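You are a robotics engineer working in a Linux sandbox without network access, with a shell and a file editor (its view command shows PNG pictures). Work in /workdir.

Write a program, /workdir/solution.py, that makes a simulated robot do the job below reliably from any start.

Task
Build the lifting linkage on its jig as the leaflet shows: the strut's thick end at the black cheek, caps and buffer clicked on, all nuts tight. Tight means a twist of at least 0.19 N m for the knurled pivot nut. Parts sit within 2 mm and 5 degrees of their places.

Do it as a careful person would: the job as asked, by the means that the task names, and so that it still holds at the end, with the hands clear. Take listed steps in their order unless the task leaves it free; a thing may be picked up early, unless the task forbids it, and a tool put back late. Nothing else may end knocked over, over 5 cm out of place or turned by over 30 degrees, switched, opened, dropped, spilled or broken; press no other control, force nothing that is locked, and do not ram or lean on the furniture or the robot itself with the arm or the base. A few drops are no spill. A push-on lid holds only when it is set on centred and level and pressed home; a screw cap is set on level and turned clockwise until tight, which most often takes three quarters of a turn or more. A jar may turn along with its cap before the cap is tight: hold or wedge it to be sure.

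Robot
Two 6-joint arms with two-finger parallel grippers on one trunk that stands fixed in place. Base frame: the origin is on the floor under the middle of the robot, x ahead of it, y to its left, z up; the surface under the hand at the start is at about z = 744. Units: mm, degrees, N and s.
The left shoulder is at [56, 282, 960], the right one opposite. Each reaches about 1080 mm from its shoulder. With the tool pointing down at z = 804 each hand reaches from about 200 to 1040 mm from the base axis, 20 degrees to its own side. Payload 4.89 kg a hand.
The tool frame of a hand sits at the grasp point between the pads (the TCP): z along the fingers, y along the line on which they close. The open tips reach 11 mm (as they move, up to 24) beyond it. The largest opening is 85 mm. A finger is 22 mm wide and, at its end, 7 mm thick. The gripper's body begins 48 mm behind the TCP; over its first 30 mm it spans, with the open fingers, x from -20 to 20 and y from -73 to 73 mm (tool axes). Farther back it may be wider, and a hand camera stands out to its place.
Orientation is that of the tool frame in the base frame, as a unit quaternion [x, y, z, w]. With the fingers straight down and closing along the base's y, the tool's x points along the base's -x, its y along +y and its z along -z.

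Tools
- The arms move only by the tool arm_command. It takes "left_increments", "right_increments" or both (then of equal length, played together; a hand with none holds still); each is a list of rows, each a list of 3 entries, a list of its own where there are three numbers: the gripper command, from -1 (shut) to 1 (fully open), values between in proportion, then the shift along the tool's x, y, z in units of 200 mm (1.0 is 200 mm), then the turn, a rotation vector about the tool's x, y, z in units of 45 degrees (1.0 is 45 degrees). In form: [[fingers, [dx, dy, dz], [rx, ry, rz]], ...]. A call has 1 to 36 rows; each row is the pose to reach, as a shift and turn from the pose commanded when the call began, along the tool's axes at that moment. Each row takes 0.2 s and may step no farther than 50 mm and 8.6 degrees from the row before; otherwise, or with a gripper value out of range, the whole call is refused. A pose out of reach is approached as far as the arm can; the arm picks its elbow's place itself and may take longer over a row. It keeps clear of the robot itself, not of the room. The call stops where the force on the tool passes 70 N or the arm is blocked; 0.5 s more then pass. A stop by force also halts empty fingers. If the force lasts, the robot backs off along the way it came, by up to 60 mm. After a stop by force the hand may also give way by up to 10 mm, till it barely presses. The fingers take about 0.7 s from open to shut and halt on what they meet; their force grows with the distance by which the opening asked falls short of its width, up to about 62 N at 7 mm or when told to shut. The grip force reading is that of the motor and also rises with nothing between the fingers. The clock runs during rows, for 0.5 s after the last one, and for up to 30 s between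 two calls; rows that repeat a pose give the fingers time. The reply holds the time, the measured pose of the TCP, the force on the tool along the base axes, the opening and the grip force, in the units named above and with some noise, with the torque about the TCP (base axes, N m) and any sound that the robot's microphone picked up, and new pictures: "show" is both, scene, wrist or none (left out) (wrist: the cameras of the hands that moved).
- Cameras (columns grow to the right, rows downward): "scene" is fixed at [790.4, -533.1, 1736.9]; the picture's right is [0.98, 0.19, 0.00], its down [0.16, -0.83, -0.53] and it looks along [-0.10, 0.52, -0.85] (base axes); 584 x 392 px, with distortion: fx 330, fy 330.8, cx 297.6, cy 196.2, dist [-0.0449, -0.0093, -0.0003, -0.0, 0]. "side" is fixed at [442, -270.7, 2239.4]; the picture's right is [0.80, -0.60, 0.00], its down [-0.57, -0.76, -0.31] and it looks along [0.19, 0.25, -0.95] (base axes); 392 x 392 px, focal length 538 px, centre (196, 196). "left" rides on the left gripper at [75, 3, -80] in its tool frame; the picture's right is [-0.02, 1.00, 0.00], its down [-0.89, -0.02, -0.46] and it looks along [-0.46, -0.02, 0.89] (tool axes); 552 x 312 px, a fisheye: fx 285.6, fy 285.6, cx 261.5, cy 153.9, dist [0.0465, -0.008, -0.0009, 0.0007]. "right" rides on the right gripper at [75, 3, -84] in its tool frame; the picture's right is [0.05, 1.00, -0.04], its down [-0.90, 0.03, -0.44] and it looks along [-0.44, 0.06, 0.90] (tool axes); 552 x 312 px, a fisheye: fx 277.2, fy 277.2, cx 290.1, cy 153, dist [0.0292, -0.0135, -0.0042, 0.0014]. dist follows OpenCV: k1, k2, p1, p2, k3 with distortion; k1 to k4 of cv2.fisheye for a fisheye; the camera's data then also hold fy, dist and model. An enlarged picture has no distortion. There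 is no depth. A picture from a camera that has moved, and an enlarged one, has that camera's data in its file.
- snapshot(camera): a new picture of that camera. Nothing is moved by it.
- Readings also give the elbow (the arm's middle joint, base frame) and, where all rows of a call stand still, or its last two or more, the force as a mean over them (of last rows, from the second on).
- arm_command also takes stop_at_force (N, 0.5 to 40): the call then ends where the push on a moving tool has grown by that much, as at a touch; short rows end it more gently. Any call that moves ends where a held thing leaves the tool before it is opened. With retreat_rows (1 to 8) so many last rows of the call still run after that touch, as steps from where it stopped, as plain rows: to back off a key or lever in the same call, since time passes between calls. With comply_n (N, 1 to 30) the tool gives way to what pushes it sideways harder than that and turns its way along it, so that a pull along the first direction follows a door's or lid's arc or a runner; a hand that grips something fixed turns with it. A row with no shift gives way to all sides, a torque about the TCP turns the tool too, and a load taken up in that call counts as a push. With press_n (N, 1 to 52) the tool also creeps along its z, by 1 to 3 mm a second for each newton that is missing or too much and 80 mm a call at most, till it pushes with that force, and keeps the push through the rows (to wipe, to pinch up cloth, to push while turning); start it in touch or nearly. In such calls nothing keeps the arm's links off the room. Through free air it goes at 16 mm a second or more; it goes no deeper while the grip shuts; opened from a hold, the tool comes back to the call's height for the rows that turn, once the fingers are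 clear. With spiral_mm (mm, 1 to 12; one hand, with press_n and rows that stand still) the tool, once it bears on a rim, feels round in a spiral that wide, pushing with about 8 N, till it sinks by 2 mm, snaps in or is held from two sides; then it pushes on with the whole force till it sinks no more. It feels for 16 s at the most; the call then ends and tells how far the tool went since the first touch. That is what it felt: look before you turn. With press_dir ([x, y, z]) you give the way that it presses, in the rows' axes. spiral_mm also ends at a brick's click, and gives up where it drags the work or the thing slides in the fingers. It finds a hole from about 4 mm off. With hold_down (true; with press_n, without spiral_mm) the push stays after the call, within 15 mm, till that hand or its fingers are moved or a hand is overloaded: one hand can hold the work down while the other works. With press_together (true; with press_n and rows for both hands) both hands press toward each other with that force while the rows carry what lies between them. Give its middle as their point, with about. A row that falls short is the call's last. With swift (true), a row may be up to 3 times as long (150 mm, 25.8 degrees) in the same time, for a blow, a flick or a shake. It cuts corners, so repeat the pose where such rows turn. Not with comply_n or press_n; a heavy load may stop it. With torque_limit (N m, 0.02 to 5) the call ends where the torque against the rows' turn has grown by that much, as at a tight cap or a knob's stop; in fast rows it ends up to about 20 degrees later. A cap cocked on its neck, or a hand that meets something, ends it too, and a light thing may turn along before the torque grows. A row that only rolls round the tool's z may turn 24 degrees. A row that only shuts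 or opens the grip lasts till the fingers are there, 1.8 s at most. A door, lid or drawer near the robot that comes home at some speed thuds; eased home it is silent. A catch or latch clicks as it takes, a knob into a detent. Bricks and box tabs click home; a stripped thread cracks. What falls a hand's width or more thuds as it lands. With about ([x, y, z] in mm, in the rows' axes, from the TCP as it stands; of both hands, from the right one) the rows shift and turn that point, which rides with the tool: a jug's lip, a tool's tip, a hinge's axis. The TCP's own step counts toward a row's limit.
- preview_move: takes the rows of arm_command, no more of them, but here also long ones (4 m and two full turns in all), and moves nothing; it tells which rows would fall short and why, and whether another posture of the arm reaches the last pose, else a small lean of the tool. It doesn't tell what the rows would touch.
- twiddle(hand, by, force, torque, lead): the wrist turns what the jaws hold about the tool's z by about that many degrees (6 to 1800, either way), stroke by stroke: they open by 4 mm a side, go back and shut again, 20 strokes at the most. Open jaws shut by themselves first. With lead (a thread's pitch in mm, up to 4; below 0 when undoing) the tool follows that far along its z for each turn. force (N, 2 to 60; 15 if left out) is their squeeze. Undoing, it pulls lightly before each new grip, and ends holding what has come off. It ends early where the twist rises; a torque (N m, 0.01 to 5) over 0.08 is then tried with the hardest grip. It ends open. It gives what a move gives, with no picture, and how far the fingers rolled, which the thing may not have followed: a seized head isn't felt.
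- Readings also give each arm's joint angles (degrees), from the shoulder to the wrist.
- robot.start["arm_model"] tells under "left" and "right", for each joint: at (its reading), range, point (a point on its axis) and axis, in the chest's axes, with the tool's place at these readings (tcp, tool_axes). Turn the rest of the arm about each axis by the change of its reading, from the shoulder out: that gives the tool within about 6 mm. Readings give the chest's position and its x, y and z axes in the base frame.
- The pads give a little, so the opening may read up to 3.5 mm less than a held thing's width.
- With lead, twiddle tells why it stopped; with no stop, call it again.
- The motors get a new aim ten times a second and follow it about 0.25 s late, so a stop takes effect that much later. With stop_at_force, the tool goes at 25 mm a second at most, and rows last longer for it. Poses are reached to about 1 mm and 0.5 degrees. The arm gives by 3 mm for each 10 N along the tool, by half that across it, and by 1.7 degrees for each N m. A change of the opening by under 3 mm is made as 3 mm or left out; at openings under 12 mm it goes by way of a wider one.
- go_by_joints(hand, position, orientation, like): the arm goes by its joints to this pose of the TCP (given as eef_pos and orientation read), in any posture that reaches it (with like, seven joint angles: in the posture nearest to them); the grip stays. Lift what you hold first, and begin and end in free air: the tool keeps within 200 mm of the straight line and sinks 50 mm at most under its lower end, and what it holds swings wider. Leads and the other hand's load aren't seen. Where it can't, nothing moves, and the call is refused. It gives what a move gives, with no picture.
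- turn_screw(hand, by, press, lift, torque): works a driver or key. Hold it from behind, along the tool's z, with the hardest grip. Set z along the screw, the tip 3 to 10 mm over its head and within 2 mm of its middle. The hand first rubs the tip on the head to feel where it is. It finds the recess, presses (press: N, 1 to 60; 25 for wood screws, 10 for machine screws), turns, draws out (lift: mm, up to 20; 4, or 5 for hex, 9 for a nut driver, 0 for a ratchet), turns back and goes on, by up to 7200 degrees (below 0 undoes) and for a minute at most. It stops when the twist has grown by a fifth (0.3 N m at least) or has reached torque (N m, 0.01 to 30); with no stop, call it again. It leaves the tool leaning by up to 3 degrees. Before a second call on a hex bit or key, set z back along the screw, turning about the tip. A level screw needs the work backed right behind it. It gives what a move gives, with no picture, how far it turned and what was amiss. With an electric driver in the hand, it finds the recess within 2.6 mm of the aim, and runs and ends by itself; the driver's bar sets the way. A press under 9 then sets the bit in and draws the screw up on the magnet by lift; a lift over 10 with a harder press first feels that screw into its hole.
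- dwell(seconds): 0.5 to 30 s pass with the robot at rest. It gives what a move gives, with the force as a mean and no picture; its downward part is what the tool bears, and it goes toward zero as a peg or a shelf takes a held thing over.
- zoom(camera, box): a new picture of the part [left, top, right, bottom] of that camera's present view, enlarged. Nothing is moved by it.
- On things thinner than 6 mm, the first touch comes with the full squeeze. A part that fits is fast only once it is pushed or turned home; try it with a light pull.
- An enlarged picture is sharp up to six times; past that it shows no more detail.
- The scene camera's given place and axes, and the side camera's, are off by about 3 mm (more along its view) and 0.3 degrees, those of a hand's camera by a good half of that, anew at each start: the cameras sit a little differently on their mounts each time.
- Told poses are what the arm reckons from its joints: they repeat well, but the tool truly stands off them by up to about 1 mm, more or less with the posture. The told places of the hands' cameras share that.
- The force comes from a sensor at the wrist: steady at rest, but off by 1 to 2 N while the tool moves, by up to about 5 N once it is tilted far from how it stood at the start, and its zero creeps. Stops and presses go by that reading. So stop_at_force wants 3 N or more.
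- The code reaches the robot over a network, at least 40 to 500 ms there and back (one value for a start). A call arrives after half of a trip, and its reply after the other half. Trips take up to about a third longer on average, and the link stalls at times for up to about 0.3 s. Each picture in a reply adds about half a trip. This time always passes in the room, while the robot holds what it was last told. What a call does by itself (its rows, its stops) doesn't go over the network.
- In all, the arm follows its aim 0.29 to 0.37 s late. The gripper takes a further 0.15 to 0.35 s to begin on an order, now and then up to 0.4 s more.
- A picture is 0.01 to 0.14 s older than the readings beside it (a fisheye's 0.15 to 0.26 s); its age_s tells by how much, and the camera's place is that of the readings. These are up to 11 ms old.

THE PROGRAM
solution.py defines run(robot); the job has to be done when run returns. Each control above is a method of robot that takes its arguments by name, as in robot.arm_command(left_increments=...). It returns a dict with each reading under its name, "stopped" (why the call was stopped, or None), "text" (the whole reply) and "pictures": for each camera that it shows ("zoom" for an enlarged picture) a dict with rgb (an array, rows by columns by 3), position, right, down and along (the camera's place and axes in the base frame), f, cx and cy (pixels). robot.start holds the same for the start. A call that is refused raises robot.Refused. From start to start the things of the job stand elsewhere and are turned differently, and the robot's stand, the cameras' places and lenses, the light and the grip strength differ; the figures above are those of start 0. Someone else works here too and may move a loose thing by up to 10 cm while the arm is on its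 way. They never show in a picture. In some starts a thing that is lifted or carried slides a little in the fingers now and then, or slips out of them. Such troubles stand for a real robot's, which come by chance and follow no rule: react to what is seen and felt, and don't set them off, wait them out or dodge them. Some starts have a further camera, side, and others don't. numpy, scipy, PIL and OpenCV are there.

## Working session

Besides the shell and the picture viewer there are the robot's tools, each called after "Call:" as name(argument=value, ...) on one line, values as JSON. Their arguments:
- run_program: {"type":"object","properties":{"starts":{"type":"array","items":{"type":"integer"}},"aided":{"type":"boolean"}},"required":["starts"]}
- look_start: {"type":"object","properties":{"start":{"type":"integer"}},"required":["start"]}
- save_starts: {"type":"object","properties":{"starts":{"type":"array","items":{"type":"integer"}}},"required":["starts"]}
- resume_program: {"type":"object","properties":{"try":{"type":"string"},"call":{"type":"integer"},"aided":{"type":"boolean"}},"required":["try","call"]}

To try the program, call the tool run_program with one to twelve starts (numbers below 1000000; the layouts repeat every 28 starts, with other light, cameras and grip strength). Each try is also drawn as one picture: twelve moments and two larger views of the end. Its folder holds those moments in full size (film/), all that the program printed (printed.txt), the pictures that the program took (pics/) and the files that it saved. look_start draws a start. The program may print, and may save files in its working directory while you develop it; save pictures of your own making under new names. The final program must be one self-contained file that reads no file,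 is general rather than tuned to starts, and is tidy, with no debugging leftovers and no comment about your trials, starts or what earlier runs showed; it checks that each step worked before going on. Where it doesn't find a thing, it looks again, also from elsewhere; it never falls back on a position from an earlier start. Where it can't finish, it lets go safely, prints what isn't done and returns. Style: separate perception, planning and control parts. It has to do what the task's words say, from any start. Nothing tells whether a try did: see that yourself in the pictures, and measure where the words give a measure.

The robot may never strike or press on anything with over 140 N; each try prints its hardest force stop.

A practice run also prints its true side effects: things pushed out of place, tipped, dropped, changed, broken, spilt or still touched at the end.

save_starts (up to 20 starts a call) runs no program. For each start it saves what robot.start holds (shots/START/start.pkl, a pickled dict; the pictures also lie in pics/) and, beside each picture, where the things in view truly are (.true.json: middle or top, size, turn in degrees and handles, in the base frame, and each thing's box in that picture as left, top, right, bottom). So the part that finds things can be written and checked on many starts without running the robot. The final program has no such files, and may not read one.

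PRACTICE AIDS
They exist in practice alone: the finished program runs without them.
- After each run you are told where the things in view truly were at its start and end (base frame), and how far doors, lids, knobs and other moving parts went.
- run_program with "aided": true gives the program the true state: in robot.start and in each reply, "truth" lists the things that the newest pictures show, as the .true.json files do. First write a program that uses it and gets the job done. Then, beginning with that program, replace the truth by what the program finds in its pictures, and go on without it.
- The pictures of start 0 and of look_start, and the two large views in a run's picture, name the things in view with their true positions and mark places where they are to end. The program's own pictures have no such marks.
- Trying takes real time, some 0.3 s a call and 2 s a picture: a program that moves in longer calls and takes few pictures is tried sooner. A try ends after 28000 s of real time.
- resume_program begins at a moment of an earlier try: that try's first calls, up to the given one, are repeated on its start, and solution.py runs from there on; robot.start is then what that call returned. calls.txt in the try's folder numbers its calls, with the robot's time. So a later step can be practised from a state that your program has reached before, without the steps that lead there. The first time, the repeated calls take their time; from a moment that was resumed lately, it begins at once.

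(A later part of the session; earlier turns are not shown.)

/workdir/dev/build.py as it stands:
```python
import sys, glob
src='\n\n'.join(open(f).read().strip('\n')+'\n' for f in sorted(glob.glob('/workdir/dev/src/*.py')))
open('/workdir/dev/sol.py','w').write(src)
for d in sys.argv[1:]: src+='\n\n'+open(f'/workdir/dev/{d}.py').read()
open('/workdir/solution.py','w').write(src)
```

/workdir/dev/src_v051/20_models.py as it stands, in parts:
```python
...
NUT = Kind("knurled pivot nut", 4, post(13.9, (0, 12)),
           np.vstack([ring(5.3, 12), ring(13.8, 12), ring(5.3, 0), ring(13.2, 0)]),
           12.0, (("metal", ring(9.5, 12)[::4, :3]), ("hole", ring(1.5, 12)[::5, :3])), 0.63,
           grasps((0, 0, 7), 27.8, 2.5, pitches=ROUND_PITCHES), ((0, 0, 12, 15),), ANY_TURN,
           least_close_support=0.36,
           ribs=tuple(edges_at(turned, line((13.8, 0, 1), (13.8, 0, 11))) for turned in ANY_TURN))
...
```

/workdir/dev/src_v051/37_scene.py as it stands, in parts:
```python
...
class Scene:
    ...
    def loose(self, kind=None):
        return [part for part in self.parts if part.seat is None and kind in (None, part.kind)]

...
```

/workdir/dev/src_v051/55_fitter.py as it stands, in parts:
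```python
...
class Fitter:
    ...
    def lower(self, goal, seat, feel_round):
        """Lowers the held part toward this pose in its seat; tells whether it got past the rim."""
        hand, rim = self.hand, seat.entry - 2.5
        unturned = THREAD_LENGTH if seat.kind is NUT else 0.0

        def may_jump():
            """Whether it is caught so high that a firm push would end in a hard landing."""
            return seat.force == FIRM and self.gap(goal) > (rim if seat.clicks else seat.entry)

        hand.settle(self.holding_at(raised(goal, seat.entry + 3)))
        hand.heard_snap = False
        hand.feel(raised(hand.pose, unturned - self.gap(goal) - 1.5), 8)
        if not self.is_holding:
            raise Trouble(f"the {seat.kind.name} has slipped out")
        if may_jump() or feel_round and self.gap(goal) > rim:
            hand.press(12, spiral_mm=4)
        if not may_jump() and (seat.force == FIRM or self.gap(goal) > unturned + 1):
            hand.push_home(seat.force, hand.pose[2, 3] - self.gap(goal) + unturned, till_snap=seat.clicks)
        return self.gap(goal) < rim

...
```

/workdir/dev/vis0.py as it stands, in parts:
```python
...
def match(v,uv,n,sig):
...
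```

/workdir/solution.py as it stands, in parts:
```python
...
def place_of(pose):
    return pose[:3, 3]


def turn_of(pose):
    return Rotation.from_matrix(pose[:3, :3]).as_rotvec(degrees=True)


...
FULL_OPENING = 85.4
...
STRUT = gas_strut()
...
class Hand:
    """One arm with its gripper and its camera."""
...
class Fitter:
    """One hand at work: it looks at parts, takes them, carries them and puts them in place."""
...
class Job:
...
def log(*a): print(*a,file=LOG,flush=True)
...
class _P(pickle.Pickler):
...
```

View /workdir/runs/051_start27/film.png

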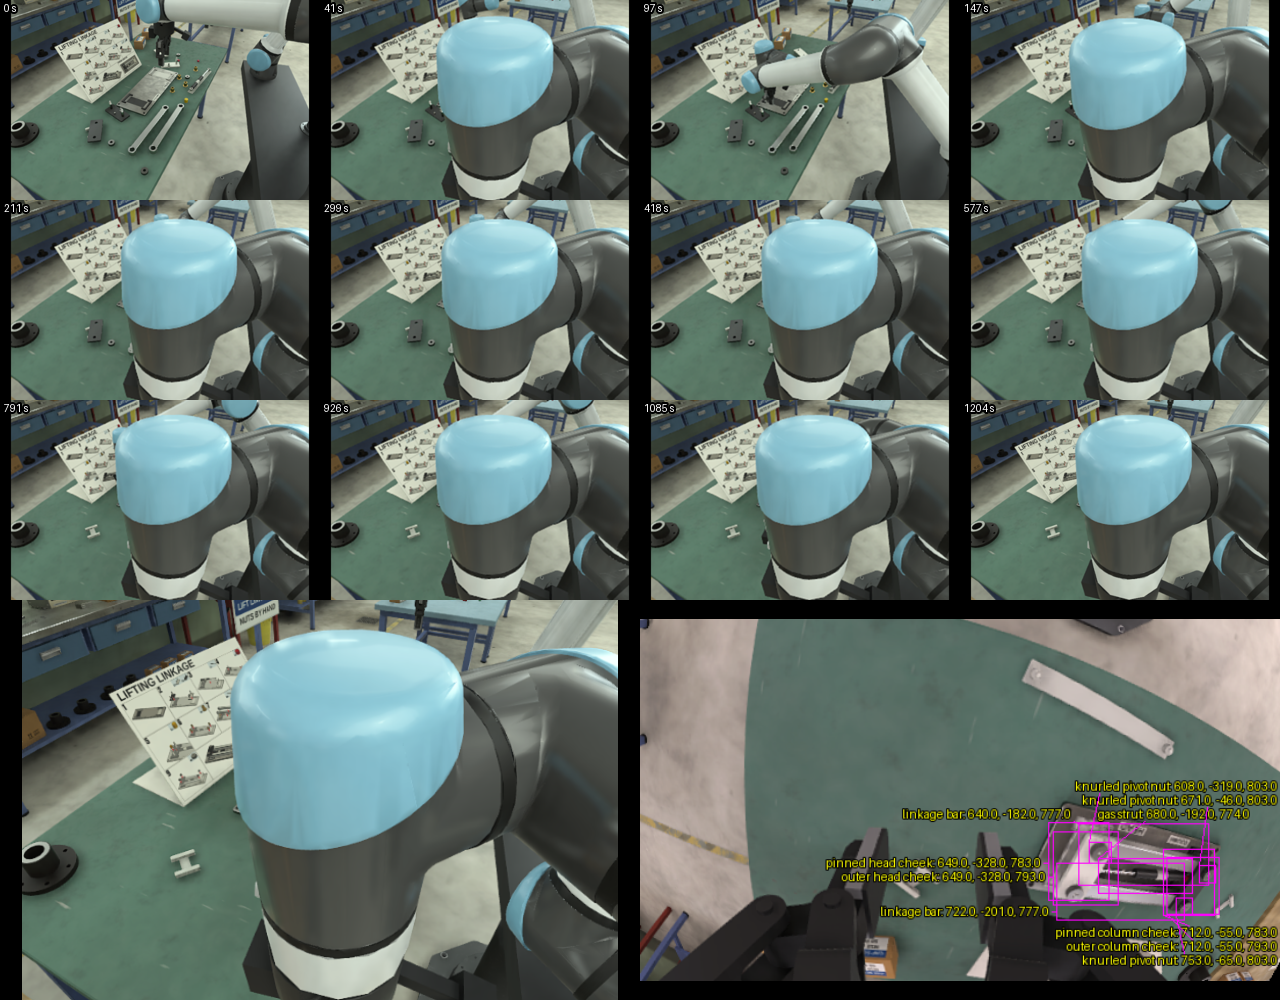

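```bash
cd /workdir && python3 - <<'EOF'
import glob,re,collections
c=collections.Counter(); n=0; ends=collections.Counter()
for f in sorted(glob.glob('runs/0*/printed.txt')):
    if int(f[5:8])<27: continue
    t=open(f).read()
    if 'built' not in t and 'Stopped' not in t: continue
    n+=1
    for l in t.split('\n'):
        m=re.match(r'Setback with the (pinned|outer|gas|eye|buffer|flanged|linkage|knurled).*?: (.*)',l)
        if m: c[(m[1],'slip' if 'left the tool' in m[2] else re.sub(r'the (pinned \w+ cheek|outer \w+ cheek|gas strut|eye cap|buffer|flanged bush|linkage bar|knurled pivot nut) ','',m[2])[:60])]+=1
        if l.startswith('Stopped') and 'enough' not in l: print(f[5:17],l[:90])
print(n); 
for k,v in sorted(c.items()): print(k,v)
EOF
cat dev/drop.py
```

```text
027_start33/ Stopped: the nut does not get tight. Not done: knurled pivot nut on the front column pin, 
027_start34/ Stopped: no buffer is found within reach. Not done: buffer on its peg, flanged bush on the
027_start37/ Stopped: the nut does not get tight. Not done: knurled pivot nut on the rear column pin, k
036_start57/ Stopped: no linkage bar is found within reach. Not done: linkage bar on the front bushes, 
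042_start70/ Stopped: no more overviews: is found. Not done: flanged bush on the front head pin, linkag
046_start21/ Stopped: the right arm was stopped (stopped in row 5 (right hand): the held thing left the
046_start22/ Stopped: no eye cap is found within reach. Not done: eye cap on the head stud, buffer on i
048_start21/ Stopped: the gas strut is not where it was seen. Not done: gas strut on the studs, eye cap
048_start49/ Stopped: the gas strut is not in the fingers. Not done: gas strut on the studs, eye cap on
048_start77/ Stopped: the pinned head cheek does not go right down. Not done: pinned head cheek in its 
44
('eye', 'is not where it was seen.') 2
('eye', 'no eye cap is found within reach.') 16
('eye', 'slip') 1
('flanged', 'is not where it was seen.') 2
('flanged', 'slip') 4
('gas', 'is not in its seat.') 3
('gas', 'is not in the fingers.') 1
('gas', 'is not where it was seen.') 6
('gas', 'no gas strut is found within reach.') 2
('gas', 'slip') 4
('knurled', 'is not where it was seen.') 2
('knurled', 'slip') 8
('linkage', 'does not go right down.') 1
('linkage', 'is not where it was seen.') 1
('linkage', 'slip') 3
('pinned', 'does not go right down.') 1
('pinned', 'has turned in the fingers.') 2
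('pinned', 'is not where it was seen.') 3
('pinned', 'slip') 5
import random, os
_rng=random.Random(os.getcwd()); DROP=[None]; DROPPED=set()
P_DROP={'eye cap':1,'buffer':1,'flanged bush':.75,'knurled pivot nut':.75}
_bo=Fitter.bring_over
def _bring(s,pose):
    fr=sys._getframe(1); seat=fr.f_locals.get('seat')
    if seat and str(seat) not in DROPPED:
        DROPPED.add(str(seat))
        if _rng.random()<P_DROP.get(seat.kind.name,.5): DROP[0]=_rng.uniform(.25,1.05)
    return _bo(s,pose)
Fitter.bring_over=_bring
_pl=Hand.play
def _play(s,poses,origin=None,**o):
    if DROP[0] is None: return _pl(s,poses,origin,**o)
    k=min(len(poses),max(3,int(DROP[0]*len(poses)))); DROP[0]=None
    steps=[inv(s.pose)@p for p in poses[:k]]
    rows=[[-1. if i<k-2 else min(1.,2*(s.opening+12)/FULL_OPENING-1),(place_of(t)/200).tolist(),(turn_of(t)/45).tolist()] for i,t in enumerate(steps)]
    s.reply=s.robot.arm_command(**{s.side+'_increments':rows}); log('INJECT drop at',place_of(s.pose))
    s.asked_opening=s.opening
    return 'dropped on purpose'
Hand.play=_play
def _screw(s,goal): return .4
Fitter.screw=_screw
_ls=Fitter.looks_seated
Fitter.looks_seated=lambda s,p: p.kind is NUT or _ls(s,p)
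_b4=Job.build
def _b5(s,seat):
    try: _b4(s,seat)
    except Trouble as e:
        log('GIVEUP',seat)
        if seat.kind not in (CAP,BUFFER,NUT): raise
Job.build=_b5

_ov=Job.overview; NOV=[0]
def _overview(s,*a):
    NOV[0]+=1
    if NOV[0]>3: raise Trouble('no more overviews: is found')
    return _ov(s,*a)
Job.overview=_overview
```

```bash
cd /workdir/dev && python3 build.py && cp ../solution.py solution_v051.py && cat > drop2.py <<'EOF'
import random, os
_rng=random.Random(os.getcwd()); DROP=[None]; DROPPED={}
_bo=Fitter.bring_over
def _bring(s,pose,headroom=0.):
    k=s.part.kind.name
    if not headroom and 'pinned' in k and DROPPED.get(k,0)<3:
        DROPPED[k]=DROPPED.get(k,0)+1; DROP[0]=_rng.uniform(.25,.8)
    return _bo(s,pose,headroom)
Fitter.bring_over=_bring
_pl=Hand.play
def _play(s,poses,origin=None,**o):
    if DROP[0] is None: return _pl(s,poses,origin,**o)
    k=min(len(poses),max(3,int(DROP[0]*len(poses)))); DROP[0]=None
    steps=[inv(s.pose)@p for p in poses[:k]]
    rows=[[-1. if i<k-2 else min(1.,2*(s.opening+6)/FULL_OPENING-1),(place_of(t)/200).tolist(),(turn_of(t)/45).tolist()] for i,t in enumerate(steps)]
    s.reply=s.robot.arm_command(**{s.side+'_increments':rows}); log('INJECT drop at',place_of(s.pose))
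    s.asked_opening=s.opening
    return 'dropped on purpose'
Hand.play=_play
_ov=Job.overview; NOV=[0]
def _overview(s,*a):
    NOV[0]+=1
    if NOV[0]>2: raise RuntimeError('no more overviews')
    return _ov(s,*a)
Job.overview=_overview
_adv=Job.advance
def _advance(s,seat):
    import gzip
    with gzip.open('adv%03d.pkl'%NCALL[0],'wb',compresslevel=1) as z: _P(z).dump(s)
    if seat.kind is STRUT: raise RuntimeError('enough')
    return _adv(s,seat)
Job.advance=_advance
_print=print
def print(*a,**k):
    if 'file' in k: _print(*a,**k)
    elif 'purpose' not in a[0]: _print(a[0].split('Not done')[0])
EOF
python3 build.py dbg drop2
```

```text
(no output)
```

Call:
run_program(starts=[0,6,14,17,21,23,25])

```text
start 0: the program ran to its end; ended at 503 s after 245 calls; force stops 0; side effects: none; picture: runs/052_start0/film.png
truly, at the start (base frame, mm): pinned column cheek middle [965.0, -79.0, 773.0], turned -68.0 degrees; outer column cheek middle [770.0, 573.0, 761.0], turned -110.0 degrees; flanged bush middle [800.0, -298.0, 757.0], turned -162.0 degrees; flanged bush middle [509.0, 207.0, 757.0], turned 39.0 degrees; pinned head cheek middle [765.0, 397.0, 773.0], turned -106.0 degrees; outer head cheek middle [867.0, -256.0, 761.0], turned -124.0 degrees; flanged bush middle [812.0, -110.0, 757.0], turned 148.0 degrees; flanged bush middle [638.0, -281.0, 757.0], turned 179.0 degrees; gas strut middle [633.0, -73.0, 764.0], turned -75.0 degrees; linkage bar middle [548.0, 291.0, 755.0], turned -70.0 degrees; linkage bar middle [647.0, 260.0, 755.0], turned -73.0 degrees; eye cap middle [541.0, 578.0, 749.0], turned 20.0 degrees; knurled pivot nut middle [690.0, 500.0, 750.0], turned 56.0 degrees; knurled pivot nut middle [684.0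, -72.0, 750.0], turned 57.0 degrees; eye cap middle [830.0, -170.0, 749.0], turned -177.0 degrees; knurled pivot nut middle [700.0, -332.0, 750.0], turned 117.0 degrees
truly, at the end (base frame, mm): pinned column cheek middle [775.0, 278.0, 783.0], turned -79.0 degrees; outer column cheek middle [770.0, 573.0, 761.0], turned -110.0 degrees; flanged bush middle [800.0, -298.0, 757.0], turned -162.0 degrees; flanged bush middle [509.0, 207.0, 757.0], turned 39.0 degrees; pinned head cheek middle [829.0, 3.0, 783.0], turned -79.0 degrees; outer head cheek middle [867.0, -256.0, 761.0], turned -124.0 degrees; flanged bush middle [812.0, -110.0, 757.0], turned 148.0 degrees; flanged bush middle [638.0, -281.0, 757.0], turned 179.0 degrees; gas strut middle [633.0, -73.0, 764.0], turned -74.0 degrees; linkage bar middle [548.0, 291.0, 755.0], turned -70.0 degrees; linkage bar middle [647.0, 259.0, 755.0], turned -73.0 degrees; eye cap middle [541.0, 578.0, 749.0], turned 20.0 degrees; knurled pivot nut middle [690.0, 500.0, 750.0], turned 56.0 degrees; knurled pivot nut middle [684.0, -72.0, 750.0], turned 57.0 degrees; eye cap middle [830.0, -170.0, 749.0], turned -177.0 degrees; knurled pivot nut middle [700.0, -332.0, 750.0], turned 117.0 degrees
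Stopped: enough.

start 6: the program ran to its end; ended at 496 s after 249 calls; force stops 0; side effects: none; picture: runs/052_start6/film.png
truly, at the start (base frame, mm): pinned column cheek middle [890.0, 132.0, 775.0], turned 87.0 degrees; outer column cheek middle [935.0, 239.0, 762.0], turned 16.0 degrees; flanged bush middle [631.0, -420.0, 760.0], turned -55.0 degrees; flanged bush middle [720.0, -365.0, 760.0], turned -142.0 degrees; pinned head cheek middle [803.0, -431.0, 775.0], turned 58.0 degrees; outer head cheek middle [746.0, -543.0, 762.0], turned -22.0 degrees; flanged bush middle [594.0, -121.0, 760.0], turned -61.0 degrees; flanged bush middle [695.0, -108.0, 760.0], turned 99.0 degrees; gas strut middle [583.0, -306.0, 767.0], turned -117.0 degrees; linkage bar middle [675.0, 54.0, 758.0], turned -107.0 degrees; linkage bar middle [743.0, 92.0, 758.0], turned -108.0 degrees; eye cap middle [795.0, 395.0, 752.0], turned 95.0 degrees; knurled pivot nut middle [670.0, -293.0, 753.0], turned -88.0 degrees; knurled pivot nut middle [747.0, 314.0, 753.0], turned -86.0 degrees; eye cap middle [630.0, -354.0, 752.0], turned -79.0 degrees; knurled pivot nut middle [544.0, -484.0, 753.0], turned -147.0 degrees
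truly, at the end (base frame, mm): pinned column cheek middle [877.0, 8.0, 785.0], turned -104.0 degrees; outer column cheek middle [935.0, 239.0, 762.0], turned 16.0 degrees; flanged bush middle [631.0, -420.0, 760.0], turned -55.0 degrees; flanged bush middle [720.0, -365.0, 760.0], turned -142.0 degrees; pinned head cheek middle [809.0, -264.0, 785.0], turned -104.0 degrees; outer head cheek middle [746.0, -543.0, 762.0], turned -22.0 degrees; flanged bush middle [594.0, -121.0, 760.0], turned -61.0 degrees; flanged bush middle [695.0, -108.0, 760.0], turned 99.0 degrees; gas strut middle [583.0, -306.0, 767.0], turned -117.0 degrees; linkage bar middle [675.0, 54.0, 758.0], turned -107.0 degrees; linkage bar middle [743.0, 92.0, 758.0], turned -108.0 degrees; eye cap middle [795.0, 395.0, 752.0], turned 95.0 degrees; knurled pivot nut middle [670.0, -293.0, 753.0], turned -88.0 degrees; knurled pivot nut middle [747.0, 314.0, 753.0], turned -86.0 degrees; eye cap middle [630.0, -354.0, 752.0], turned -79.0 degrees; knurled pivot nut middle [544.0, -484.0, 753.0], turned -147.0 degrees
Stopped: enough.

start 14: the program ran to its end; ended at 645 s after 283 calls; force stops 0; side effects: none; picture: runs/052_start14/film.png
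truly, at the start (base frame, mm): pinned column cheek middle [977.0, -45.0, 763.0], turned 111.0 degrees; outer column cheek middle [785.0, 497.0, 750.0], turned -77.0 degrees; flanged bush middle [641.0, 171.0, 747.0], turned 113.0 degrees; flanged bush middle [680.0, 85.0, 747.0], turned -3.0 degrees; pinned head cheek middle [786.0, 418.0, 763.0], turned -94.0 degrees; outer head cheek middle [882.0, -185.0, 750.0], turned -96.0 degrees; flanged bush middle [540.0, -25.0, 747.0], turned 64.0 degrees; flanged bush middle [714.0, -211.0, 747.0], turned 3.0 degrees; gas strut middle [603.0, -55.0, 754.0], turned -95.0 degrees; linkage bar middle [517.0, 287.0, 745.0], turned -77.0 degrees; linkage bar middle [607.0, 342.0, 745.0], turned -90.0 degrees; eye cap middle [740.0, -272.0, 739.0], turned 72.0 degrees; knurled pivot nut middle [715.0, -108.0, 740.0], turned 80.0 degrees; knurled pivot nut middle [764.0, -88.0, 740.0], turned -90.0 degrees; eye cap middle [445.0, 526.0, 739.0], turned -25.0 degrees; knurled pivot nut middle [469.0, 581.0, 740.0], turned 19.0 degrees
truly, at the end (base frame, mm): pinned column cheek middle [753.0, 283.0, 773.0], turned -79.0 degrees; outer column cheek middle [785.0, 497.0, 750.0], turned -77.0 degrees; flanged bush middle [640.0, 173.0, 747.0], turned 115.0 degrees; flanged bush middle [648.0, 129.0, 747.0], turned -37.0 degrees; pinned head cheek middle [807.0, 8.0, 773.0], turned -79.0 degrees; outer head cheek middle [882.0, -185.0, 750.0], turned -96.0 degrees; flanged bush middle [540.0, -25.0, 747.0], turned 64.0 degrees; flanged bush middle [714.0, -211.0, 747.0], turned 3.0 degrees; gas strut middle [603.0, -55.0, 754.0], turned -95.0 degrees; linkage bar middle [517.0, 287.0, 745.0], turned -77.0 degrees; linkage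 bar middle [607.0, 342.0, 745.0], turned -90.0 degrees; eye cap middle [740.0, -272.0, 739.0], turned 72.0 degrees; knurled pivot nut middle [715.0, -108.0, 740.0], turned 80.0 degrees; knurled pivot nut middle [764.0, -88.0, 740.0], turned -90.0 degrees; eye cap middle [445.0, 526.0, 739.0], turned -25.0 degrees; knurled pivot nut middle [469.0, 581.0, 740.0], turned 19.0 degrees
Stopped: enough.

start 17: the program ran to its end; ended at 490 s after 257 calls; force stops 0; side effects: none; picture: runs/052_start17/film.png
truly, at the start (base frame, mm): pinned column cheek middle [897.0, -406.0, 774.0], turned -86.0 degrees; outer column cheek middle [721.0, 265.0, 763.0], turned -46.0 degrees; flanged bush middle [700.0, 118.0, 759.0], turned 106.0 degrees; flanged bush middle [788.0, -441.0, 759.0], turned 94.0 degrees; pinned head cheek middle [803.0, 165.0, 774.0], turned 91.0 degrees; outer head cheek middle [790.0, -532.0, 763.0], turned 48.0 degrees; flanged bush middle [474.0, -329.0, 759.0], turned 134.0 degrees; flanged bush middle [463.0, -387.0, 759.0], turned -61.0 degrees; gas strut middle [528.0, -276.0, 760.0], turned -100.0 degrees; linkage bar middle [529.0, 85.0, 757.0], turned 95.0 degrees; linkage bar middle [624.0, 5.0, 757.0], turned 94.0 degrees; eye cap middle [522.0, 306.0, 751.0], turned 45.0 degrees; knurled pivot nut middle [596.0, -328.0, 752.0], turned -68.0 degrees; knurled pivot nut middle [633.0, -298.0, 752.0], turned -162.0 degrees; eye cap middle [621.0, 355.0, 751.0], turned -97.0 degrees; knurled pivot nut middle [494.0, -525.0, 752.0], turned -32.0 degrees
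truly, at the end (base frame, mm): pinned column cheek middle [749.0, 23.0, 784.0], turned -92.0 degrees; outer column cheek middle [720.0, 266.0, 763.0], turned -49.0 degrees; flanged bush middle [752.0, 236.0, 759.0], turned 52.0 degrees; flanged bush middle [788.0, -441.0, 759.0], turned 94.0 degrees; pinned head cheek middle [738.0, -257.0, 784.0], turned -92.0 degrees; outer head cheek middle [790.0, -532.0, 763.0], turned 48.0 degrees; flanged bush middle [474.0, -329.0, 759.0], turned 134.0 degrees; flanged bush middle [463.0, -387.0, 759.0], turned -61.0 degrees; gas strut middle [528.0, -276.0, 760.0], turned -100.0 degrees; linkage bar middle [529.0, 85.0, 757.0], turned 95.0 degrees; linkage bar middle [624.0, 5.0, 757.0], turned 94.0 degrees; eye cap middle [522.0, 306.0, 751.0], turned 45.0 degrees; knurled pivot nut middle [596.0, -328.0, 752.0], turned -68.0 degrees; knurled pivot nut middle [633.0, -298.0, 752.0], turned -162.0 degrees; eye cap middle [621.0, 355.0, 751.0], turned -97.0 degrees; knurled pivot nut middle [494.0, -525.0, 752.0], turned -32.0 degrees
Stopped: enough.

start 21: the program ran to its end; ended at 708 s after 288 calls; force stops 0; side effects: none; picture: runs/052_start21/film.png
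truly, at the start (base frame, mm): pinned column cheek middle [924.0, -415.0, 767.0], turned -39.0 degrees; outer column cheek middle [883.0, 249.0, 755.0], turned -80.0 degrees; flanged bush middle [658.0, -231.0, 752.0], turned -127.0 degrees; flanged bush middle [680.0, -166.0, 752.0], turned -96.0 degrees; pinned head cheek middle [971.0, 128.0, 767.0], turned -172.0 degrees; outer head cheek middle [798.0, -548.0, 755.0], turned -46.0 degrees; flanged bush middle [723.0, -399.0, 752.0], turned -59.0 degrees; flanged bush middle [575.0, -113.0, 752.0], turned 105.0 degrees; gas strut middle [584.0, -333.0, 754.0], turned -118.0 degrees; linkage bar middle [642.0, 111.0, 750.0], turned -110.0 degrees; linkage bar middle [735.0, 77.0, 750.0], turned -106.0 degrees; eye cap middle [709.0, -332.0, 744.0], turned -106.0 degrees; knurled pivot nut middle [669.0, 309.0, 745.0], turned -83.0 degrees; knurled pivot nut middle [777.0, 287.0, 745.0], turned -54.0 degrees; eye cap middle [676.0, -327.0, 744.0], turned -105.0 degrees; knurled pivot nut middle [681.0, -614.0, 745.0], turned 43.0 degrees
truly, at the end (base frame, mm): pinned column cheek middle [851.0, 20.0, 777.0], turned -101.0 degrees; outer column cheek middle [883.0, 249.0, 755.0], turned -80.0 degrees; flanged bush middle [668.0, -254.0, 752.0], turned -135.0 degrees; flanged bush middle [683.0, -180.0, 752.0], turned 35.0 degrees; pinned head cheek middle [799.0, -256.0, 777.0], turned -101.0 degrees; outer head cheek middle [798.0, -548.0, 755.0], turned -46.0 degrees; flanged bush middle [723.0, -399.0, 752.0], turned -59.0 degrees; flanged bush middle [575.0, -113.0, 752.0], turned 105.0 degrees; gas strut middle [590.0, -339.0, 753.0], turned -123.0 degrees; linkage bar middle [642.0, 111.0, 750.0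], turned -110.0 degrees; linkage bar middle [687.0, 90.0, 750.0], turned -105.0 degrees; eye cap middle [690.0, -388.0, 744.0], turned -107.0 degrees; knurled pivot nut middle [669.0, 309.0, 745.0], turned -83.0 degrees; knurled pivot nut middle [777.0, 287.0, 745.0], turned -54.0 degrees; eye cap middle [676.0, -327.0, 744.0], turned -105.0 degrees; knurled pivot nut middle [681.0, -614.0, 745.0], turned 43.0 degrees
Stopped: enough.

start 23: the program ran to its end; ended at 590 s after 265 calls; force stops 0; side effects: none; picture: runs/052_start23/film.png
truly, at the start (base frame, mm): pinned column cheek middle [911.0, -128.0, 766.0], turned -74.0 degrees; outer column cheek middle [991.0, -225.0, 752.0], turned -64.0 degrees; flanged bush middle [811.0, -186.0, 750.0], turned -141.0 degrees; flanged bush middle [866.0, -250.0, 750.0], turned 5.0 degrees; pinned head cheek middle [754.0, 377.0, 766.0], turned 97.0 degrees; outer head cheek middle [813.0, 490.0, 752.0], turned 124.0 degrees; flanged bush middle [721.0, -273.0, 750.0], turned 109.0 degrees; flanged bush middle [802.0, -286.0, 750.0], turned -104.0 degrees; gas strut middle [669.0, -108.0, 757.0], turned -88.0 degrees; linkage bar middle [575.0, 279.0, 748.0], turned -78.0 degrees; linkage bar middle [650.0, 274.0, 748.0], turned -78.0 degrees; eye cap middle [853.0, -205.0, 742.0], turned -54.0 degrees; knurled pivot nut middle [721.0, -7.0, 743.0], turned 15.0 degrees; knurled pivot nut middle [764.0, 618.0, 743.0], turned 11.0 degrees; eye cap middle [692.0, -300.0, 742.0], turned -114.0 degrees; knurled pivot nut middle [562.0, 530.0, 743.0], turned 132.0 degrees
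truly, at the end (base frame, mm): pinned column cheek middle [819.0, 275.0, 776.0], turned -78.0 degrees; outer column cheek middle [991.0, -225.0, 752.0], turned -63.0 degrees; flanged bush middle [808.0, -192.0, 750.0], turned -142.0 degrees; flanged bush middle [866.0, -250.0, 750.0], turned 5.0 degrees; pinned head cheek middle [878.0, 1.0, 776.0], turned -78.0 degrees; outer head cheek middle [813.0, 490.0, 752.0], turned 124.0 degrees; flanged bush middle [721.0, -273.0, 750.0], turned 109.0 degrees; flanged bush middle [802.0, -286.0, 750.0], turned -104.0 degrees; gas strut middle [669.0, -108.0, 757.0], turned -88.0 degrees; linkage bar middle [575.0, 279.0, 748.0], turned -78.0 degrees; linkage bar middle [649.0, 274.0, 748.0], turned -78.0 degrees; eye cap middle [853.0, -205.0, 742.0], turned -54.0 degrees; knurled pivot nut middle [717.0, -11.0, 743.0], turned 6.0 degrees; knurled pivot nut middle [764.0, 618.0, 743.0], turned 11.0 degrees; eye cap middle [692.0, -300.0, 742.0], turned -114.0 degrees; knurled pivot nut middle [562.0, 530.0, 743.0], turned 132.0 degrees
Stopped: enough.

start 25: the program ran to its end; ended at 467 s after 246 calls; force stops 0; side effects: none; picture: runs/052_start25/film.png
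truly, at the start (base frame, mm): pinned column cheek middle [742.0, -54.0, 774.0], turned 112.0 degrees; outer column cheek middle [652.0, 590.0, 763.0], turned 60.0 degrees; flanged bush middle [501.0, -263.0, 759.0], turned -58.0 degrees; flanged bush middle [729.0, -129.0, 759.0], turned 66.0 degrees; pinned head cheek middle [681.0, 477.0, 774.0], turned 121.0 degrees; outer head cheek middle [852.0, -169.0, 763.0], turned -107.0 degrees; flanged bush middle [568.0, 31.0, 759.0], turned 4.0 degrees; flanged bush middle [531.0, 69.0, 759.0], turned -96.0 degrees; gas strut middle [481.0, -37.0, 766.0], turned -79.0 degrees; linkage bar middle [424.0, 375.0, 757.0], turned -81.0 degrees; linkage bar middle [512.0, 325.0, 757.0], turned -86.0 degrees; eye cap middle [738.0, -298.0, 751.0], turned -23.0 degrees; knurled pivot nut middle [481.0, 575.0, 752.0], turned -124.0 degrees; knurled pivot nut middle [544.0, -8.0, 752.0], turned 4.0 degrees; eye cap middle [609.0, 678.0, 751.0], turned 31.0 degrees; knurled pivot nut middle [594.0, -43.0, 752.0], turned 19.0 degrees
truly, at the end (base frame, mm): pinned column cheek middle [660.0, 324.0, 784.0], turned -81.0 degrees; outer column cheek middle [652.0, 590.0, 763.0], turned 60.0 degrees; flanged bush middle [501.0, -263.0, 759.0], turned -58.0 degrees; flanged bush middle [729.0, -129.0, 759.0], turned 66.0 degrees; pinned head cheek middle [705.0, 47.0, 784.0], turned -81.0 degrees; outer head cheek middle [852.0, -169.0, 763.0], turned -107.0 degrees; flanged bush middle [568.0, 31.0, 759.0], turned 4.0 degrees; flanged bush middle [531.0, 69.0, 759.0], turned -96.0 degrees; gas strut middle [481.0, -37.0, 766.0], turned -79.0 degrees; linkage bar middle [424.0, 375.0, 757.0], turned -81.0 degrees; linkage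 bar middle [511.0, 325.0, 757.0], turned -87.0 degrees; eye cap middle [738.0, -298.0, 751.0], turned -23.0 degrees; knurled pivot nut middle [481.0, 575.0, 752.0], turned -124.0 degrees; knurled pivot nut middle [544.0, -8.0, 752.0], turned 4.0 degrees; eye cap middle [609.0, 678.0, 751.0], turned 31.0 degrees; knurled pivot nut middle [594.0, -43.0, 752.0], turned 19.0 degrees
Stopped: enough.
```

```bash
cd /workdir/dev && python3 ../tools/sum.py 052 | sed -E 's/[0-9]+:slid [^;]*; //g; s/[0-9]+:(cost[0-9]+|DROP); //g; s/[0-9]+:#[0-9]+ heard[^;]*; //g' | cut -c1-400; python3 - <<'EOF'
s=open('drop2.py').read()
s=s.replace("if not headroom and 'pinned' in k and DROPPED.get(k,0)<3:\n        DROPPED[k]=DROPPED.get(k,0)+1; DROP[0]=_rng.uniform(.25,.8)",
"most={'gas':3,'lin':2,'out':2}.get(k[:3],0); k+=str(len(s.scene.loose(s.part.kind)))\n    if not headroom and DROPPED.get(k,0)<most:\n        DROPPED[k]=DROPPED.get(k,0)+1; DROP[0]=_rng.uniform(.25,1.0)")
s=s.replace("seat.kind is STRUT","seat.kind is NUT")
open('drop3.py','w').write(s)
EOF
grep -c most drop3.py; python3 build.py dbg drop3
```

```text
052_start0 END real 493 cpu 99 mem 513
052_start6 END real 507 cpu 104 mem 507
052_start14 0:stop(pinned,37); END real 610 cpu 119 mem 504
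052_start17 1:stop(pinned,22); END real 491 cpu 99 mem 514
052_start21 1:stop(pinned,32); END real 684 cpu 148 mem 503
052_start23 0:stop(pinned,19); END real 577 cpu 114 mem 495
052_start25 END real 517 cpu 94 mem 514
2
```

Call:
run_program(starts=[3,9,15,20,23,24,26])

```text
start 3: the program ran to its end; ended at 1430 s after 731 calls; force stops 0; side effects: none; picture: runs/053_start3/film.png
truly, at the start (base frame, mm): pinned column cheek middle [861.0, 177.0, 766.0], turned 56.0 degrees; outer column cheek middle [796.0, -467.0, 755.0], turned -53.0 degrees; flanged bush middle [684.0, -73.0, 751.0], turned -74.0 degrees; flanged bush middle [546.0, -123.0, 751.0], turned -1.0 degrees; pinned head cheek middle [760.0, -324.0, 766.0], turned -101.0 degrees; outer head cheek middle [889.0, 293.0, 755.0], turned 45.0 degrees; flanged bush middle [680.0, -140.0, 751.0], turned -92.0 degrees; flanged bush middle [667.0, -230.0, 751.0], turned 160.0 degrees; gas strut middle [581.0, -215.0, 758.0], turned -102.0 degrees; linkage bar middle [639.0, 165.0, 749.0], turned -96.0 degrees; linkage bar middle [722.0, 120.0, 749.0], turned -111.0 degrees; eye cap middle [671.0, -445.0, 743.0], turned 75.0 degrees; knurled pivot nut middle [616.0, -409.0, 744.0], turned 58.0 degrees; knurled pivot nut middle [927.0, 376.0, 744.0], turned 50.0 degrees; eye cap middle [676.0, 425.0, 743.0], turned 51.0 degrees; knurled pivot nut middle [646.0, -172.0, 744.0], turned -97.0 degrees
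truly, at the end (base frame, mm): pinned column cheek middle [847.0, 63.0, 776.0], turned -101.0 degrees; outer column cheek middle [847.0, 62.0, 786.0], turned -101.0 degrees; flanged bush middle [889.0, 55.0, 769.0], turned -70.0 degrees; flanged bush middle [806.0, 70.0, 769.0], turned -27.0 degrees; pinned head cheek middle [795.0, -212.0, 776.0], turned -101.0 degrees; outer head cheek middle [794.0, -213.0, 786.0], turned 79.0 degrees; flanged bush middle [754.0, -205.0, 769.0], turned -53.0 degrees; flanged bush middle [836.0, -221.0, 769.0], turned 147.0 degrees; gas strut middle [821.0, -75.0, 767.0], turned -96.0 degrees; linkage bar middle [780.0, -67.0, 770.0], turned -101.0 degrees; linkage bar middle [863.0, -83.0, 770.0], turned -101.0 degrees; eye cap middle [808.0, -197.0, 776.0], turned 64.0 degrees; knurled pivot nut middle [616.0, -409.0, 744.0], turned 58.0 degrees; knurled pivot nut middle [927.0, 376.0, 744.0], turned 50.0 degrees; eye cap middle [834.0, 47.0, 776.0], turned -35.0 degrees; knurled pivot nut middle [654.0, -175.0, 744.0], turned -98.0 degrees
Setback with the linkage bar on the rear bushes: the linkage bar is not where it was seen.
Stopped: enough.

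start 9: the program ran to its end; ended at 1461 s after 737 calls; force stops 0; side effects: none; picture: runs/053_start9/film.png
truly, at the start (base frame, mm): pinned column cheek middle [768.0, 203.0, 765.0], turned 86.0 degrees; outer column cheek middle [830.0, 295.0, 752.0], turned -86.0 degrees; flanged bush middle [660.0, -148.0, 749.0], turned -152.0 degrees; flanged bush middle [643.0, -202.0, 749.0], turned 159.0 degrees; pinned head cheek middle [856.0, -330.0, 765.0], turned -85.0 degrees; outer head cheek middle [800.0, -489.0, 752.0], turned -6.0 degrees; flanged bush middle [545.0, -396.0, 749.0], turned -16.0 degrees; flanged bush middle [573.0, -549.0, 749.0], turned 54.0 degrees; gas strut middle [594.0, -240.0, 756.0], turned -94.0 degrees; linkage bar middle [574.0, 158.0, 747.0], turned -91.0 degrees; linkage bar middle [643.0, 76.0, 747.0], turned -94.0 degrees; eye cap middle [702.0, -415.0, 741.0], turned -95.0 degrees; knurled pivot nut middle [652.0, 304.0, 742.0], turned 21.0 degrees; knurled pivot nut middle [681.0, 369.0, 742.0], turned 123.0 degrees; eye cap middle [666.0, -364.0, 741.0], turned 58.0 degrees; knurled pivot nut middle [792.0, -393.0, 742.0], turned 3.0 degrees
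truly, at the end (base frame, mm): pinned column cheek middle [812.0, 52.0, 775.0], turned -92.0 degrees; outer column cheek middle [812.0, 52.0, 784.0], turned -92.0 degrees; flanged bush middle [854.0, 50.0, 767.0], turned -139.0 degrees; flanged bush middle [769.0, 54.0, 767.0], turned 164.0 degrees; pinned head cheek middle [801.0, -228.0, 775.0], turned -92.0 degrees; outer head cheek middle [801.0, -227.0, 784.0], turned -92.0 degrees; flanged bush middle [843.0, -229.0, 767.0], turned -33.0 degrees; flanged bush middle [759.0, -226.0, 767.0], turned 57.0 degrees; gas strut middle [806.0, -88.0, 765.0], turned -87.0 degrees; linkage bar middle [764.0, -86.0, 769.0], turned -92.0 degrees; linkage bar middle [848.0, -89.0, 769.0], turned 88.0 degrees; eye cap middle [811.0, -210.0, 775.0], turned -113.0 degrees; knurled pivot nut middle [652.0, 304.0, 742.0], turned 21.0 degrees; knurled pivot nut middle [681.0, 369.0, 742.0], turned 123.0 degrees; eye cap middle [801.0, 35.0, 775.0], turned -4.0 degrees; knurled pivot nut middle [792.0, -393.0, 742.0], turned 3.0 degrees
Setback with the outer column cheek on its pins: the left arm was stopped (stopped in row 5 (left hand): the held thing left the tool).
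Stopped: enough.

start 15: the program ran to its end; ended at 835 s after 465 calls; force stops 0; side effects: none; picture: runs/053_start15/film.png
truly, at the start (base frame, mm): pinned column cheek middle [830.0, 11.0, 771.0], turned -91.0 degrees; outer column cheek middle [785.0, 156.0, 759.0], turned -43.0 degrees; flanged bush middle [544.0, -524.0, 756.0], turned 153.0 degrees; flanged bush middle [642.0, -301.0, 756.0], turned -93.0 degrees; pinned head cheek middle [730.0, -482.0, 771.0], turned -107.0 degrees; outer head cheek middle [752.0, -608.0, 759.0], turned -40.0 degrees; flanged bush middle [658.0, -551.0, 756.0], turned -21.0 degrees; flanged bush middle [485.0, -514.0, 756.0], turned 163.0 degrees; gas strut middle [552.0, -356.0, 763.0], turned -94.0 degrees; linkage bar middle [636.0, 56.0, 754.0], turned -99.0 degrees; linkage bar middle [690.0, -74.0, 754.0], turned -110.0 degrees; eye cap middle [499.0, -631.0, 748.0], turned -75.0 degrees; knurled pivot nut middle [766.0, 277.0, 749.0], turned 160.0 degrees; knurled pivot nut middle [905.0, 151.0, 749.0], turned 98.0 degrees; eye cap middle [588.0, -521.0, 748.0], turned -30.0 degrees; knurled pivot nut middle [630.0, -425.0, 749.0], turned 159.0 degrees
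truly, at the end (base frame, mm): pinned column cheek middle [814.0, -97.0, 781.0], turned -99.0 degrees; outer column cheek middle [785.0, 156.0, 759.0], turned -43.0 degrees; flanged bush middle [808.0, -380.0, 774.0], turned 143.0 degrees; flanged bush middle [855.0, -104.0, 774.0], turned -102.0 degrees; pinned head cheek middle [766.0, -373.0, 781.0], turned -100.0 degrees; outer head cheek middle [752.0, -608.0, 759.0], turned -40.0 degrees; flanged bush middle [772.0, -90.0, 774.0], turned -45.0 degrees; flanged bush middle [725.0, -366.0, 774.0], turned 168.0 degrees; gas strut middle [790.0, -235.0, 772.0], turned -95.0 degrees; linkage bar middle [778.0, -140.0, 792.0], turned -108.0 degrees; linkage bar middle [700.0, -89.0, 754.0], turned -99.0 degrees; eye cap middle [779.0, -357.0, 781.0], turned -100.0 degrees; knurled pivot nut middle [766.0, 277.0, 749.0], turned 160.0 degrees; knurled pivot nut middle [905.0, 151.0, 749.0], turned 98.0 degrees; eye cap middle [801.0, -113.0, 781.0], turned -115.0 degrees; knurled pivot nut middle [630.0, -425.0, 749.0], turned 159.0 degrees
Stopped: no more overviews.

start 20: the program ran to its end; ended at 1580 s after 647 calls; force stops 0; side effects: none; picture: runs/053_start20/film.png
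truly, at the start (base frame, mm): pinned column cheek middle [766.0, -184.0, 759.0], turned -93.0 degrees; outer column cheek middle [787.0, -309.0, 747.0], turned 103.0 degrees; flanged bush middle [630.0, 32.0, 743.0], turned 165.0 degrees; flanged bush middle [619.0, -43.0, 743.0], turned -166.0 degrees; pinned head cheek middle [697.0, 328.0, 759.0], turned 75.0 degrees; outer head cheek middle [701.0, 450.0, 747.0], turned 95.0 degrees; flanged bush middle [647.0, -349.0, 743.0], turned 9.0 degrees; flanged bush middle [559.0, -201.0, 743.0], turned 27.0 degrees; gas strut middle [491.0, -104.0, 750.0], turned -93.0 degrees; linkage bar middle [519.0, 258.0, 741.0], turned -100.0 degrees; linkage bar middle [588.0, 233.0, 741.0], turned -93.0 degrees; eye cap middle [663.0, -159.0, 735.0], turned -178.0 degrees; knurled pivot nut middle [591.0, 534.0, 736.0], turned 44.0 degrees; knurled pivot nut middle [578.0, 448.0, 736.0], turned -49.0 degrees; eye cap middle [568.0, -136.0, 735.0], turned 87.0 degrees; knurled pivot nut middle [567.0, -404.0, 736.0], turned 33.0 degrees
truly, at the end (base frame, mm): pinned column cheek middle [730.0, 201.0, 769.0], turned -90.0 degrees; outer column cheek middle [787.0, -309.0, 747.0], turned 103.0 degrees; flanged bush middle [688.0, 201.0, 761.0], turned 150.0 degrees; flanged bush middle [771.0, 201.0, 761.0], turned -166.0 degrees; pinned head cheek middle [729.0, -79.0, 769.0], turned -90.0 degrees; outer head cheek middle [701.0, 450.0, 747.0], turned 95.0 degrees; flanged bush middle [687.0, -79.0, 761.0], turned 24.0 degrees; flanged bush middle [771.0, -79.0, 761.0], turned 11.0 degrees; gas strut middle [729.0, 61.0, 759.0], turned -85.0 degrees; linkage bar middle [772.0, 61.0, 762.0], turned -90.0 degrees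; linkage bar middle [581.0, 131.0, 747.0], turned -91.0 degrees; eye cap middle [720.0, 183.0, 769.0], turned 17.0 degrees; knurled pivot nut middle [591.0, 534.0, 736.0], turned 44.0 degrees; knurled pivot nut middle [578.0, 448.0, 736.0], turned -49.0 degrees; eye cap middle [739.0, -61.0, 769.0], turned 56.0 degrees; knurled pivot nut middle [567.0, -404.0, 736.0], turned 33.0 degrees
Setback with the pinned column cheek in its pocket: the right arm was stopped (stopped in row 14 (right hand): the held thing left the tool).
Stopped: no more overviews.

start 23: the program ran to its end; ended at 1193 s after 555 calls; force stops 0; side effects: none; picture: runs/053_start23/film.png
truly, at the start (base frame, mm): pinned column cheek middle [911.0, -128.0, 766.0], turned -74.0 degrees; outer column cheek middle [991.0, -225.0, 752.0], turned -64.0 degrees; flanged bush middle [811.0, -186.0, 750.0], turned -141.0 degrees; flanged bush middle [866.0, -250.0, 750.0], turned 5.0 degrees; pinned head cheek middle [754.0, 377.0, 766.0], turned 97.0 degrees; outer head cheek middle [813.0, 490.0, 752.0], turned 124.0 degrees; flanged bush middle [721.0, -273.0, 750.0], turned 109.0 degrees; flanged bush middle [802.0, -286.0, 750.0], turned -104.0 degrees; gas strut middle [669.0, -108.0, 757.0], turned -88.0 degrees; linkage bar middle [575.0, 279.0, 748.0], turned -78.0 degrees; linkage bar middle [650.0, 274.0, 748.0], turned -78.0 degrees; eye cap middle [853.0, -205.0, 742.0], turned -54.0 degrees; knurled pivot nut middle [721.0, -7.0, 743.0], turned 15.0 degrees; knurled pivot nut middle [764.0, 618.0, 743.0], turned 11.0 degrees; eye cap middle [692.0, -300.0, 742.0], turned -114.0 degrees; knurled pivot nut middle [562.0, 530.0, 743.0], turned 132.0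 degrees
truly, at the end (base frame, mm): pinned column cheek middle [819.0, 274.0, 776.0], turned -78.0 degrees; outer column cheek middle [991.0, -225.0, 752.0], turned -64.0 degrees; flanged bush middle [860.0, 284.0, 768.0], turned -113.0 degrees; flanged bush middle [919.0, 10.0, 768.0], turned 17.0 degrees; pinned head cheek middle [878.0, 1.0, 776.0], turned -78.0 degrees; outer head cheek middle [813.0, 490.0, 752.0], turned 124.0 degrees; flanged bush middle [777.0, 265.0, 768.0], turned 170.0 degrees; flanged bush middle [837.0, -8.0, 768.0], turned -91.0 degrees; gas strut middle [849.0, 138.0, 766.0], turned -73.0 degrees; linkage bar middle [824.0, 172.0, 802.0], turned -77.0 degrees; linkage bar middle [814.0, 174.0, 780.0], turned -79.0 degrees; eye cap middle [884.0, 20.0, 777.0], turned 2.0 degrees; knurled pivot nut middle [721.0, -7.0, 743.0], turned 15.0 degrees; knurled pivot nut middle [764.0, 618.0, 743.0], turned 11.0 degrees; eye cap middle [813.0, 255.0, 775.0], turned -103.0 degrees; knurled pivot nut middle [562.0, 530.0, 743.0], turned 132.0 degrees
Setback with the linkage bar on the rear bushes: the linkage bar is not where it was seen.
Stopped: no more overviews.

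start 24: the program ran to its end; ended at 1238 s after 574 calls; force stops 0; side effects: none; picture: runs/053_start24/film.png
truly, at the start (base frame, mm): pinned column cheek middle [792.0, -212.0, 769.0], turned -91.0 degrees; outer column cheek middle [786.0, 449.0, 758.0], turned 117.0 degrees; flanged bush middle [599.0, 34.0, 754.0], turned 39.0 degrees; flanged bush middle [541.0, -314.0, 754.0], turned 22.0 degrees; pinned head cheek middle [793.0, 270.0, 769.0], turned -82.0 degrees; outer head cheek middle [921.0, -298.0, 758.0], turned 74.0 degrees; flanged bush middle [721.0, -373.0, 754.0], turned 57.0 degrees; flanged bush middle [659.0, -93.0, 754.0], turned -141.0 degrees; gas strut middle [573.0, -176.0, 761.0], turned -83.0 degrees; linkage bar middle [523.0, 227.0, 752.0], turned -69.0 degrees; linkage bar middle [631.0, 215.0, 752.0], turned -88.0 degrees; eye cap middle [685.0, -206.0, 746.0], turned 98.0 degrees; knurled pivot nut middle [578.0, 506.0, 747.0], turned 119.0 degrees; knurled pivot nut middle [475.0, 470.0, 747.0], turned 79.0 degrees; eye cap middle [798.0, -402.0, 746.0], turned -61.0 degrees; knurled pivot nut middle [667.0, -453.0, 747.0], turned 57.0 degrees
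truly, at the end (base frame, mm): pinned column cheek middle [743.0, 169.0, 779.0], turned -84.0 degrees; outer column cheek middle [786.0, 449.0, 758.0], turned 117.0 degrees; flanged bush middle [785.0, 174.0, 772.0], turned 33.0 degrees; flanged bush middle [731.0, -114.0, 772.0], turned 29.0 degrees; pinned head cheek middle [773.0, -110.0, 779.0], turned -84.0 degrees; outer head cheek middle [921.0, -298.0, 758.0], turned 74.0 degrees; flanged bush middle [814.0, -105.0, 772.0], turned 45.0 degrees; flanged bush middle [701.0, 164.0, 772.0], turned -156.0 degrees; gas strut middle [758.0, 30.0, 770.0], turned -79.0 degrees; linkage bar middle [802.0, 56.0, 775.0], turned -70.0 degrees; linkage bar middle [541.0, 133.0, 752.0], turned -60.0 degrees; eye cap middle [735.0, 150.0, 779.0], turned 16.0 degrees; knurled pivot nut middle [578.0, 506.0, 747.0], turned 119.0 degrees; knurled pivot nut middle [475.0, 470.0, 747.0], turned 79.0 degrees; eye cap middle [781.0, -91.0, 779.0], turned -85.0 degrees; knurled pivot nut middle [667.0, -453.0, 747.0], turned 57.0 degrees
Setback with the linkage bar on the rear bushes: the linkage bar is not where it was seen.
Setback with the linkage bar on the rear bushes: the linkage bar is not where it was seen.
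Stopped: no more overviews.

start 26: the program ran to its end; ended at 1262 s after 721 calls; force stops 0; side effects: none; picture: runs/053_start26/film.png
truly, at the start (base frame, mm): pinned column cheek middle [748.0, 348.0, 769.0], turned 123.0 degrees; outer column cheek middle [688.0, 467.0, 757.0], turned -68.0 degrees; flanged bush middle [521.0, 197.0, 754.0], turned 93.0 degrees; flanged bush middle [634.0, -325.0, 754.0], turned 171.0 degrees; pinned head cheek middle [753.0, -220.0, 769.0], turned 96.0 degrees; outer head cheek middle [863.0, -329.0, 757.0], turned 124.0 degrees; flanged bush middle [625.0, -48.0, 754.0], turned -22.0 degrees; flanged bush middle [634.0, -134.0, 754.0], turned -75.0 degrees; gas strut middle [520.0, -110.0, 750.0], turned -89.0 degrees; linkage bar middle [468.0, 227.0, 752.0], turned -83.0 degrees; linkage bar middle [589.0, 246.0, 752.0], turned 78.0 degrees; eye cap middle [536.0, 256.0, 746.0], turned -76.0 degrees; knurled pivot nut middle [656.0, -189.0, 747.0], turned 122.0 degrees; knurled pivot nut middle [623.0, 495.0, 747.0], turned -156.0 degrees; eye cap middle [622.0, -260.0, 746.0], turned -79.0 degrees; knurled pivot nut middle [642.0, -413.0, 747.0], turned -108.0 degrees
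truly, at the end (base frame, mm): pinned column cheek middle [719.0, 198.0, 779.0], turned -84.0 degrees; outer column cheek middle [719.0, 198.0, 788.0], turned -83.0 degrees; flanged bush middle [760.0, 202.0, 772.0], turned 100.0 degrees; flanged bush middle [708.0, -85.0, 772.0], turned 177.0 degrees; pinned head cheek middle [750.0, -81.0, 779.0], turned -84.0 degrees; outer head cheek middle [750.0, -81.0, 788.0], turned 96.0 degrees; flanged bush middle [677.0, 193.0, 772.0], turned -31.0 degrees; flanged bush middle [791.0, -76.0, 772.0], turned -85.0 degrees; gas strut middle [734.0, 59.0, 770.0], turned -79.0 degrees; linkage bar middle [693.0, 54.0, 773.0], turned -84.0 degrees; linkage bar middle [776.0, 63.0, 773.0], turned -84.0 degrees; eye cap middle [711.0, 179.0, 779.0], turned -145.0 degrees; knurled pivot nut middle [656.0, -189.0, 747.0], turned 122.0 degrees; knurled pivot nut middle [623.0, 495.0, 747.0], turned -156.0 degrees; eye cap middle [757.0, -62.0, 779.0], turned -87.0 degrees; knurled pivot nut middle [642.0, -413.0, 747.0], turned -108.0 degrees
Stopped: enough.
```

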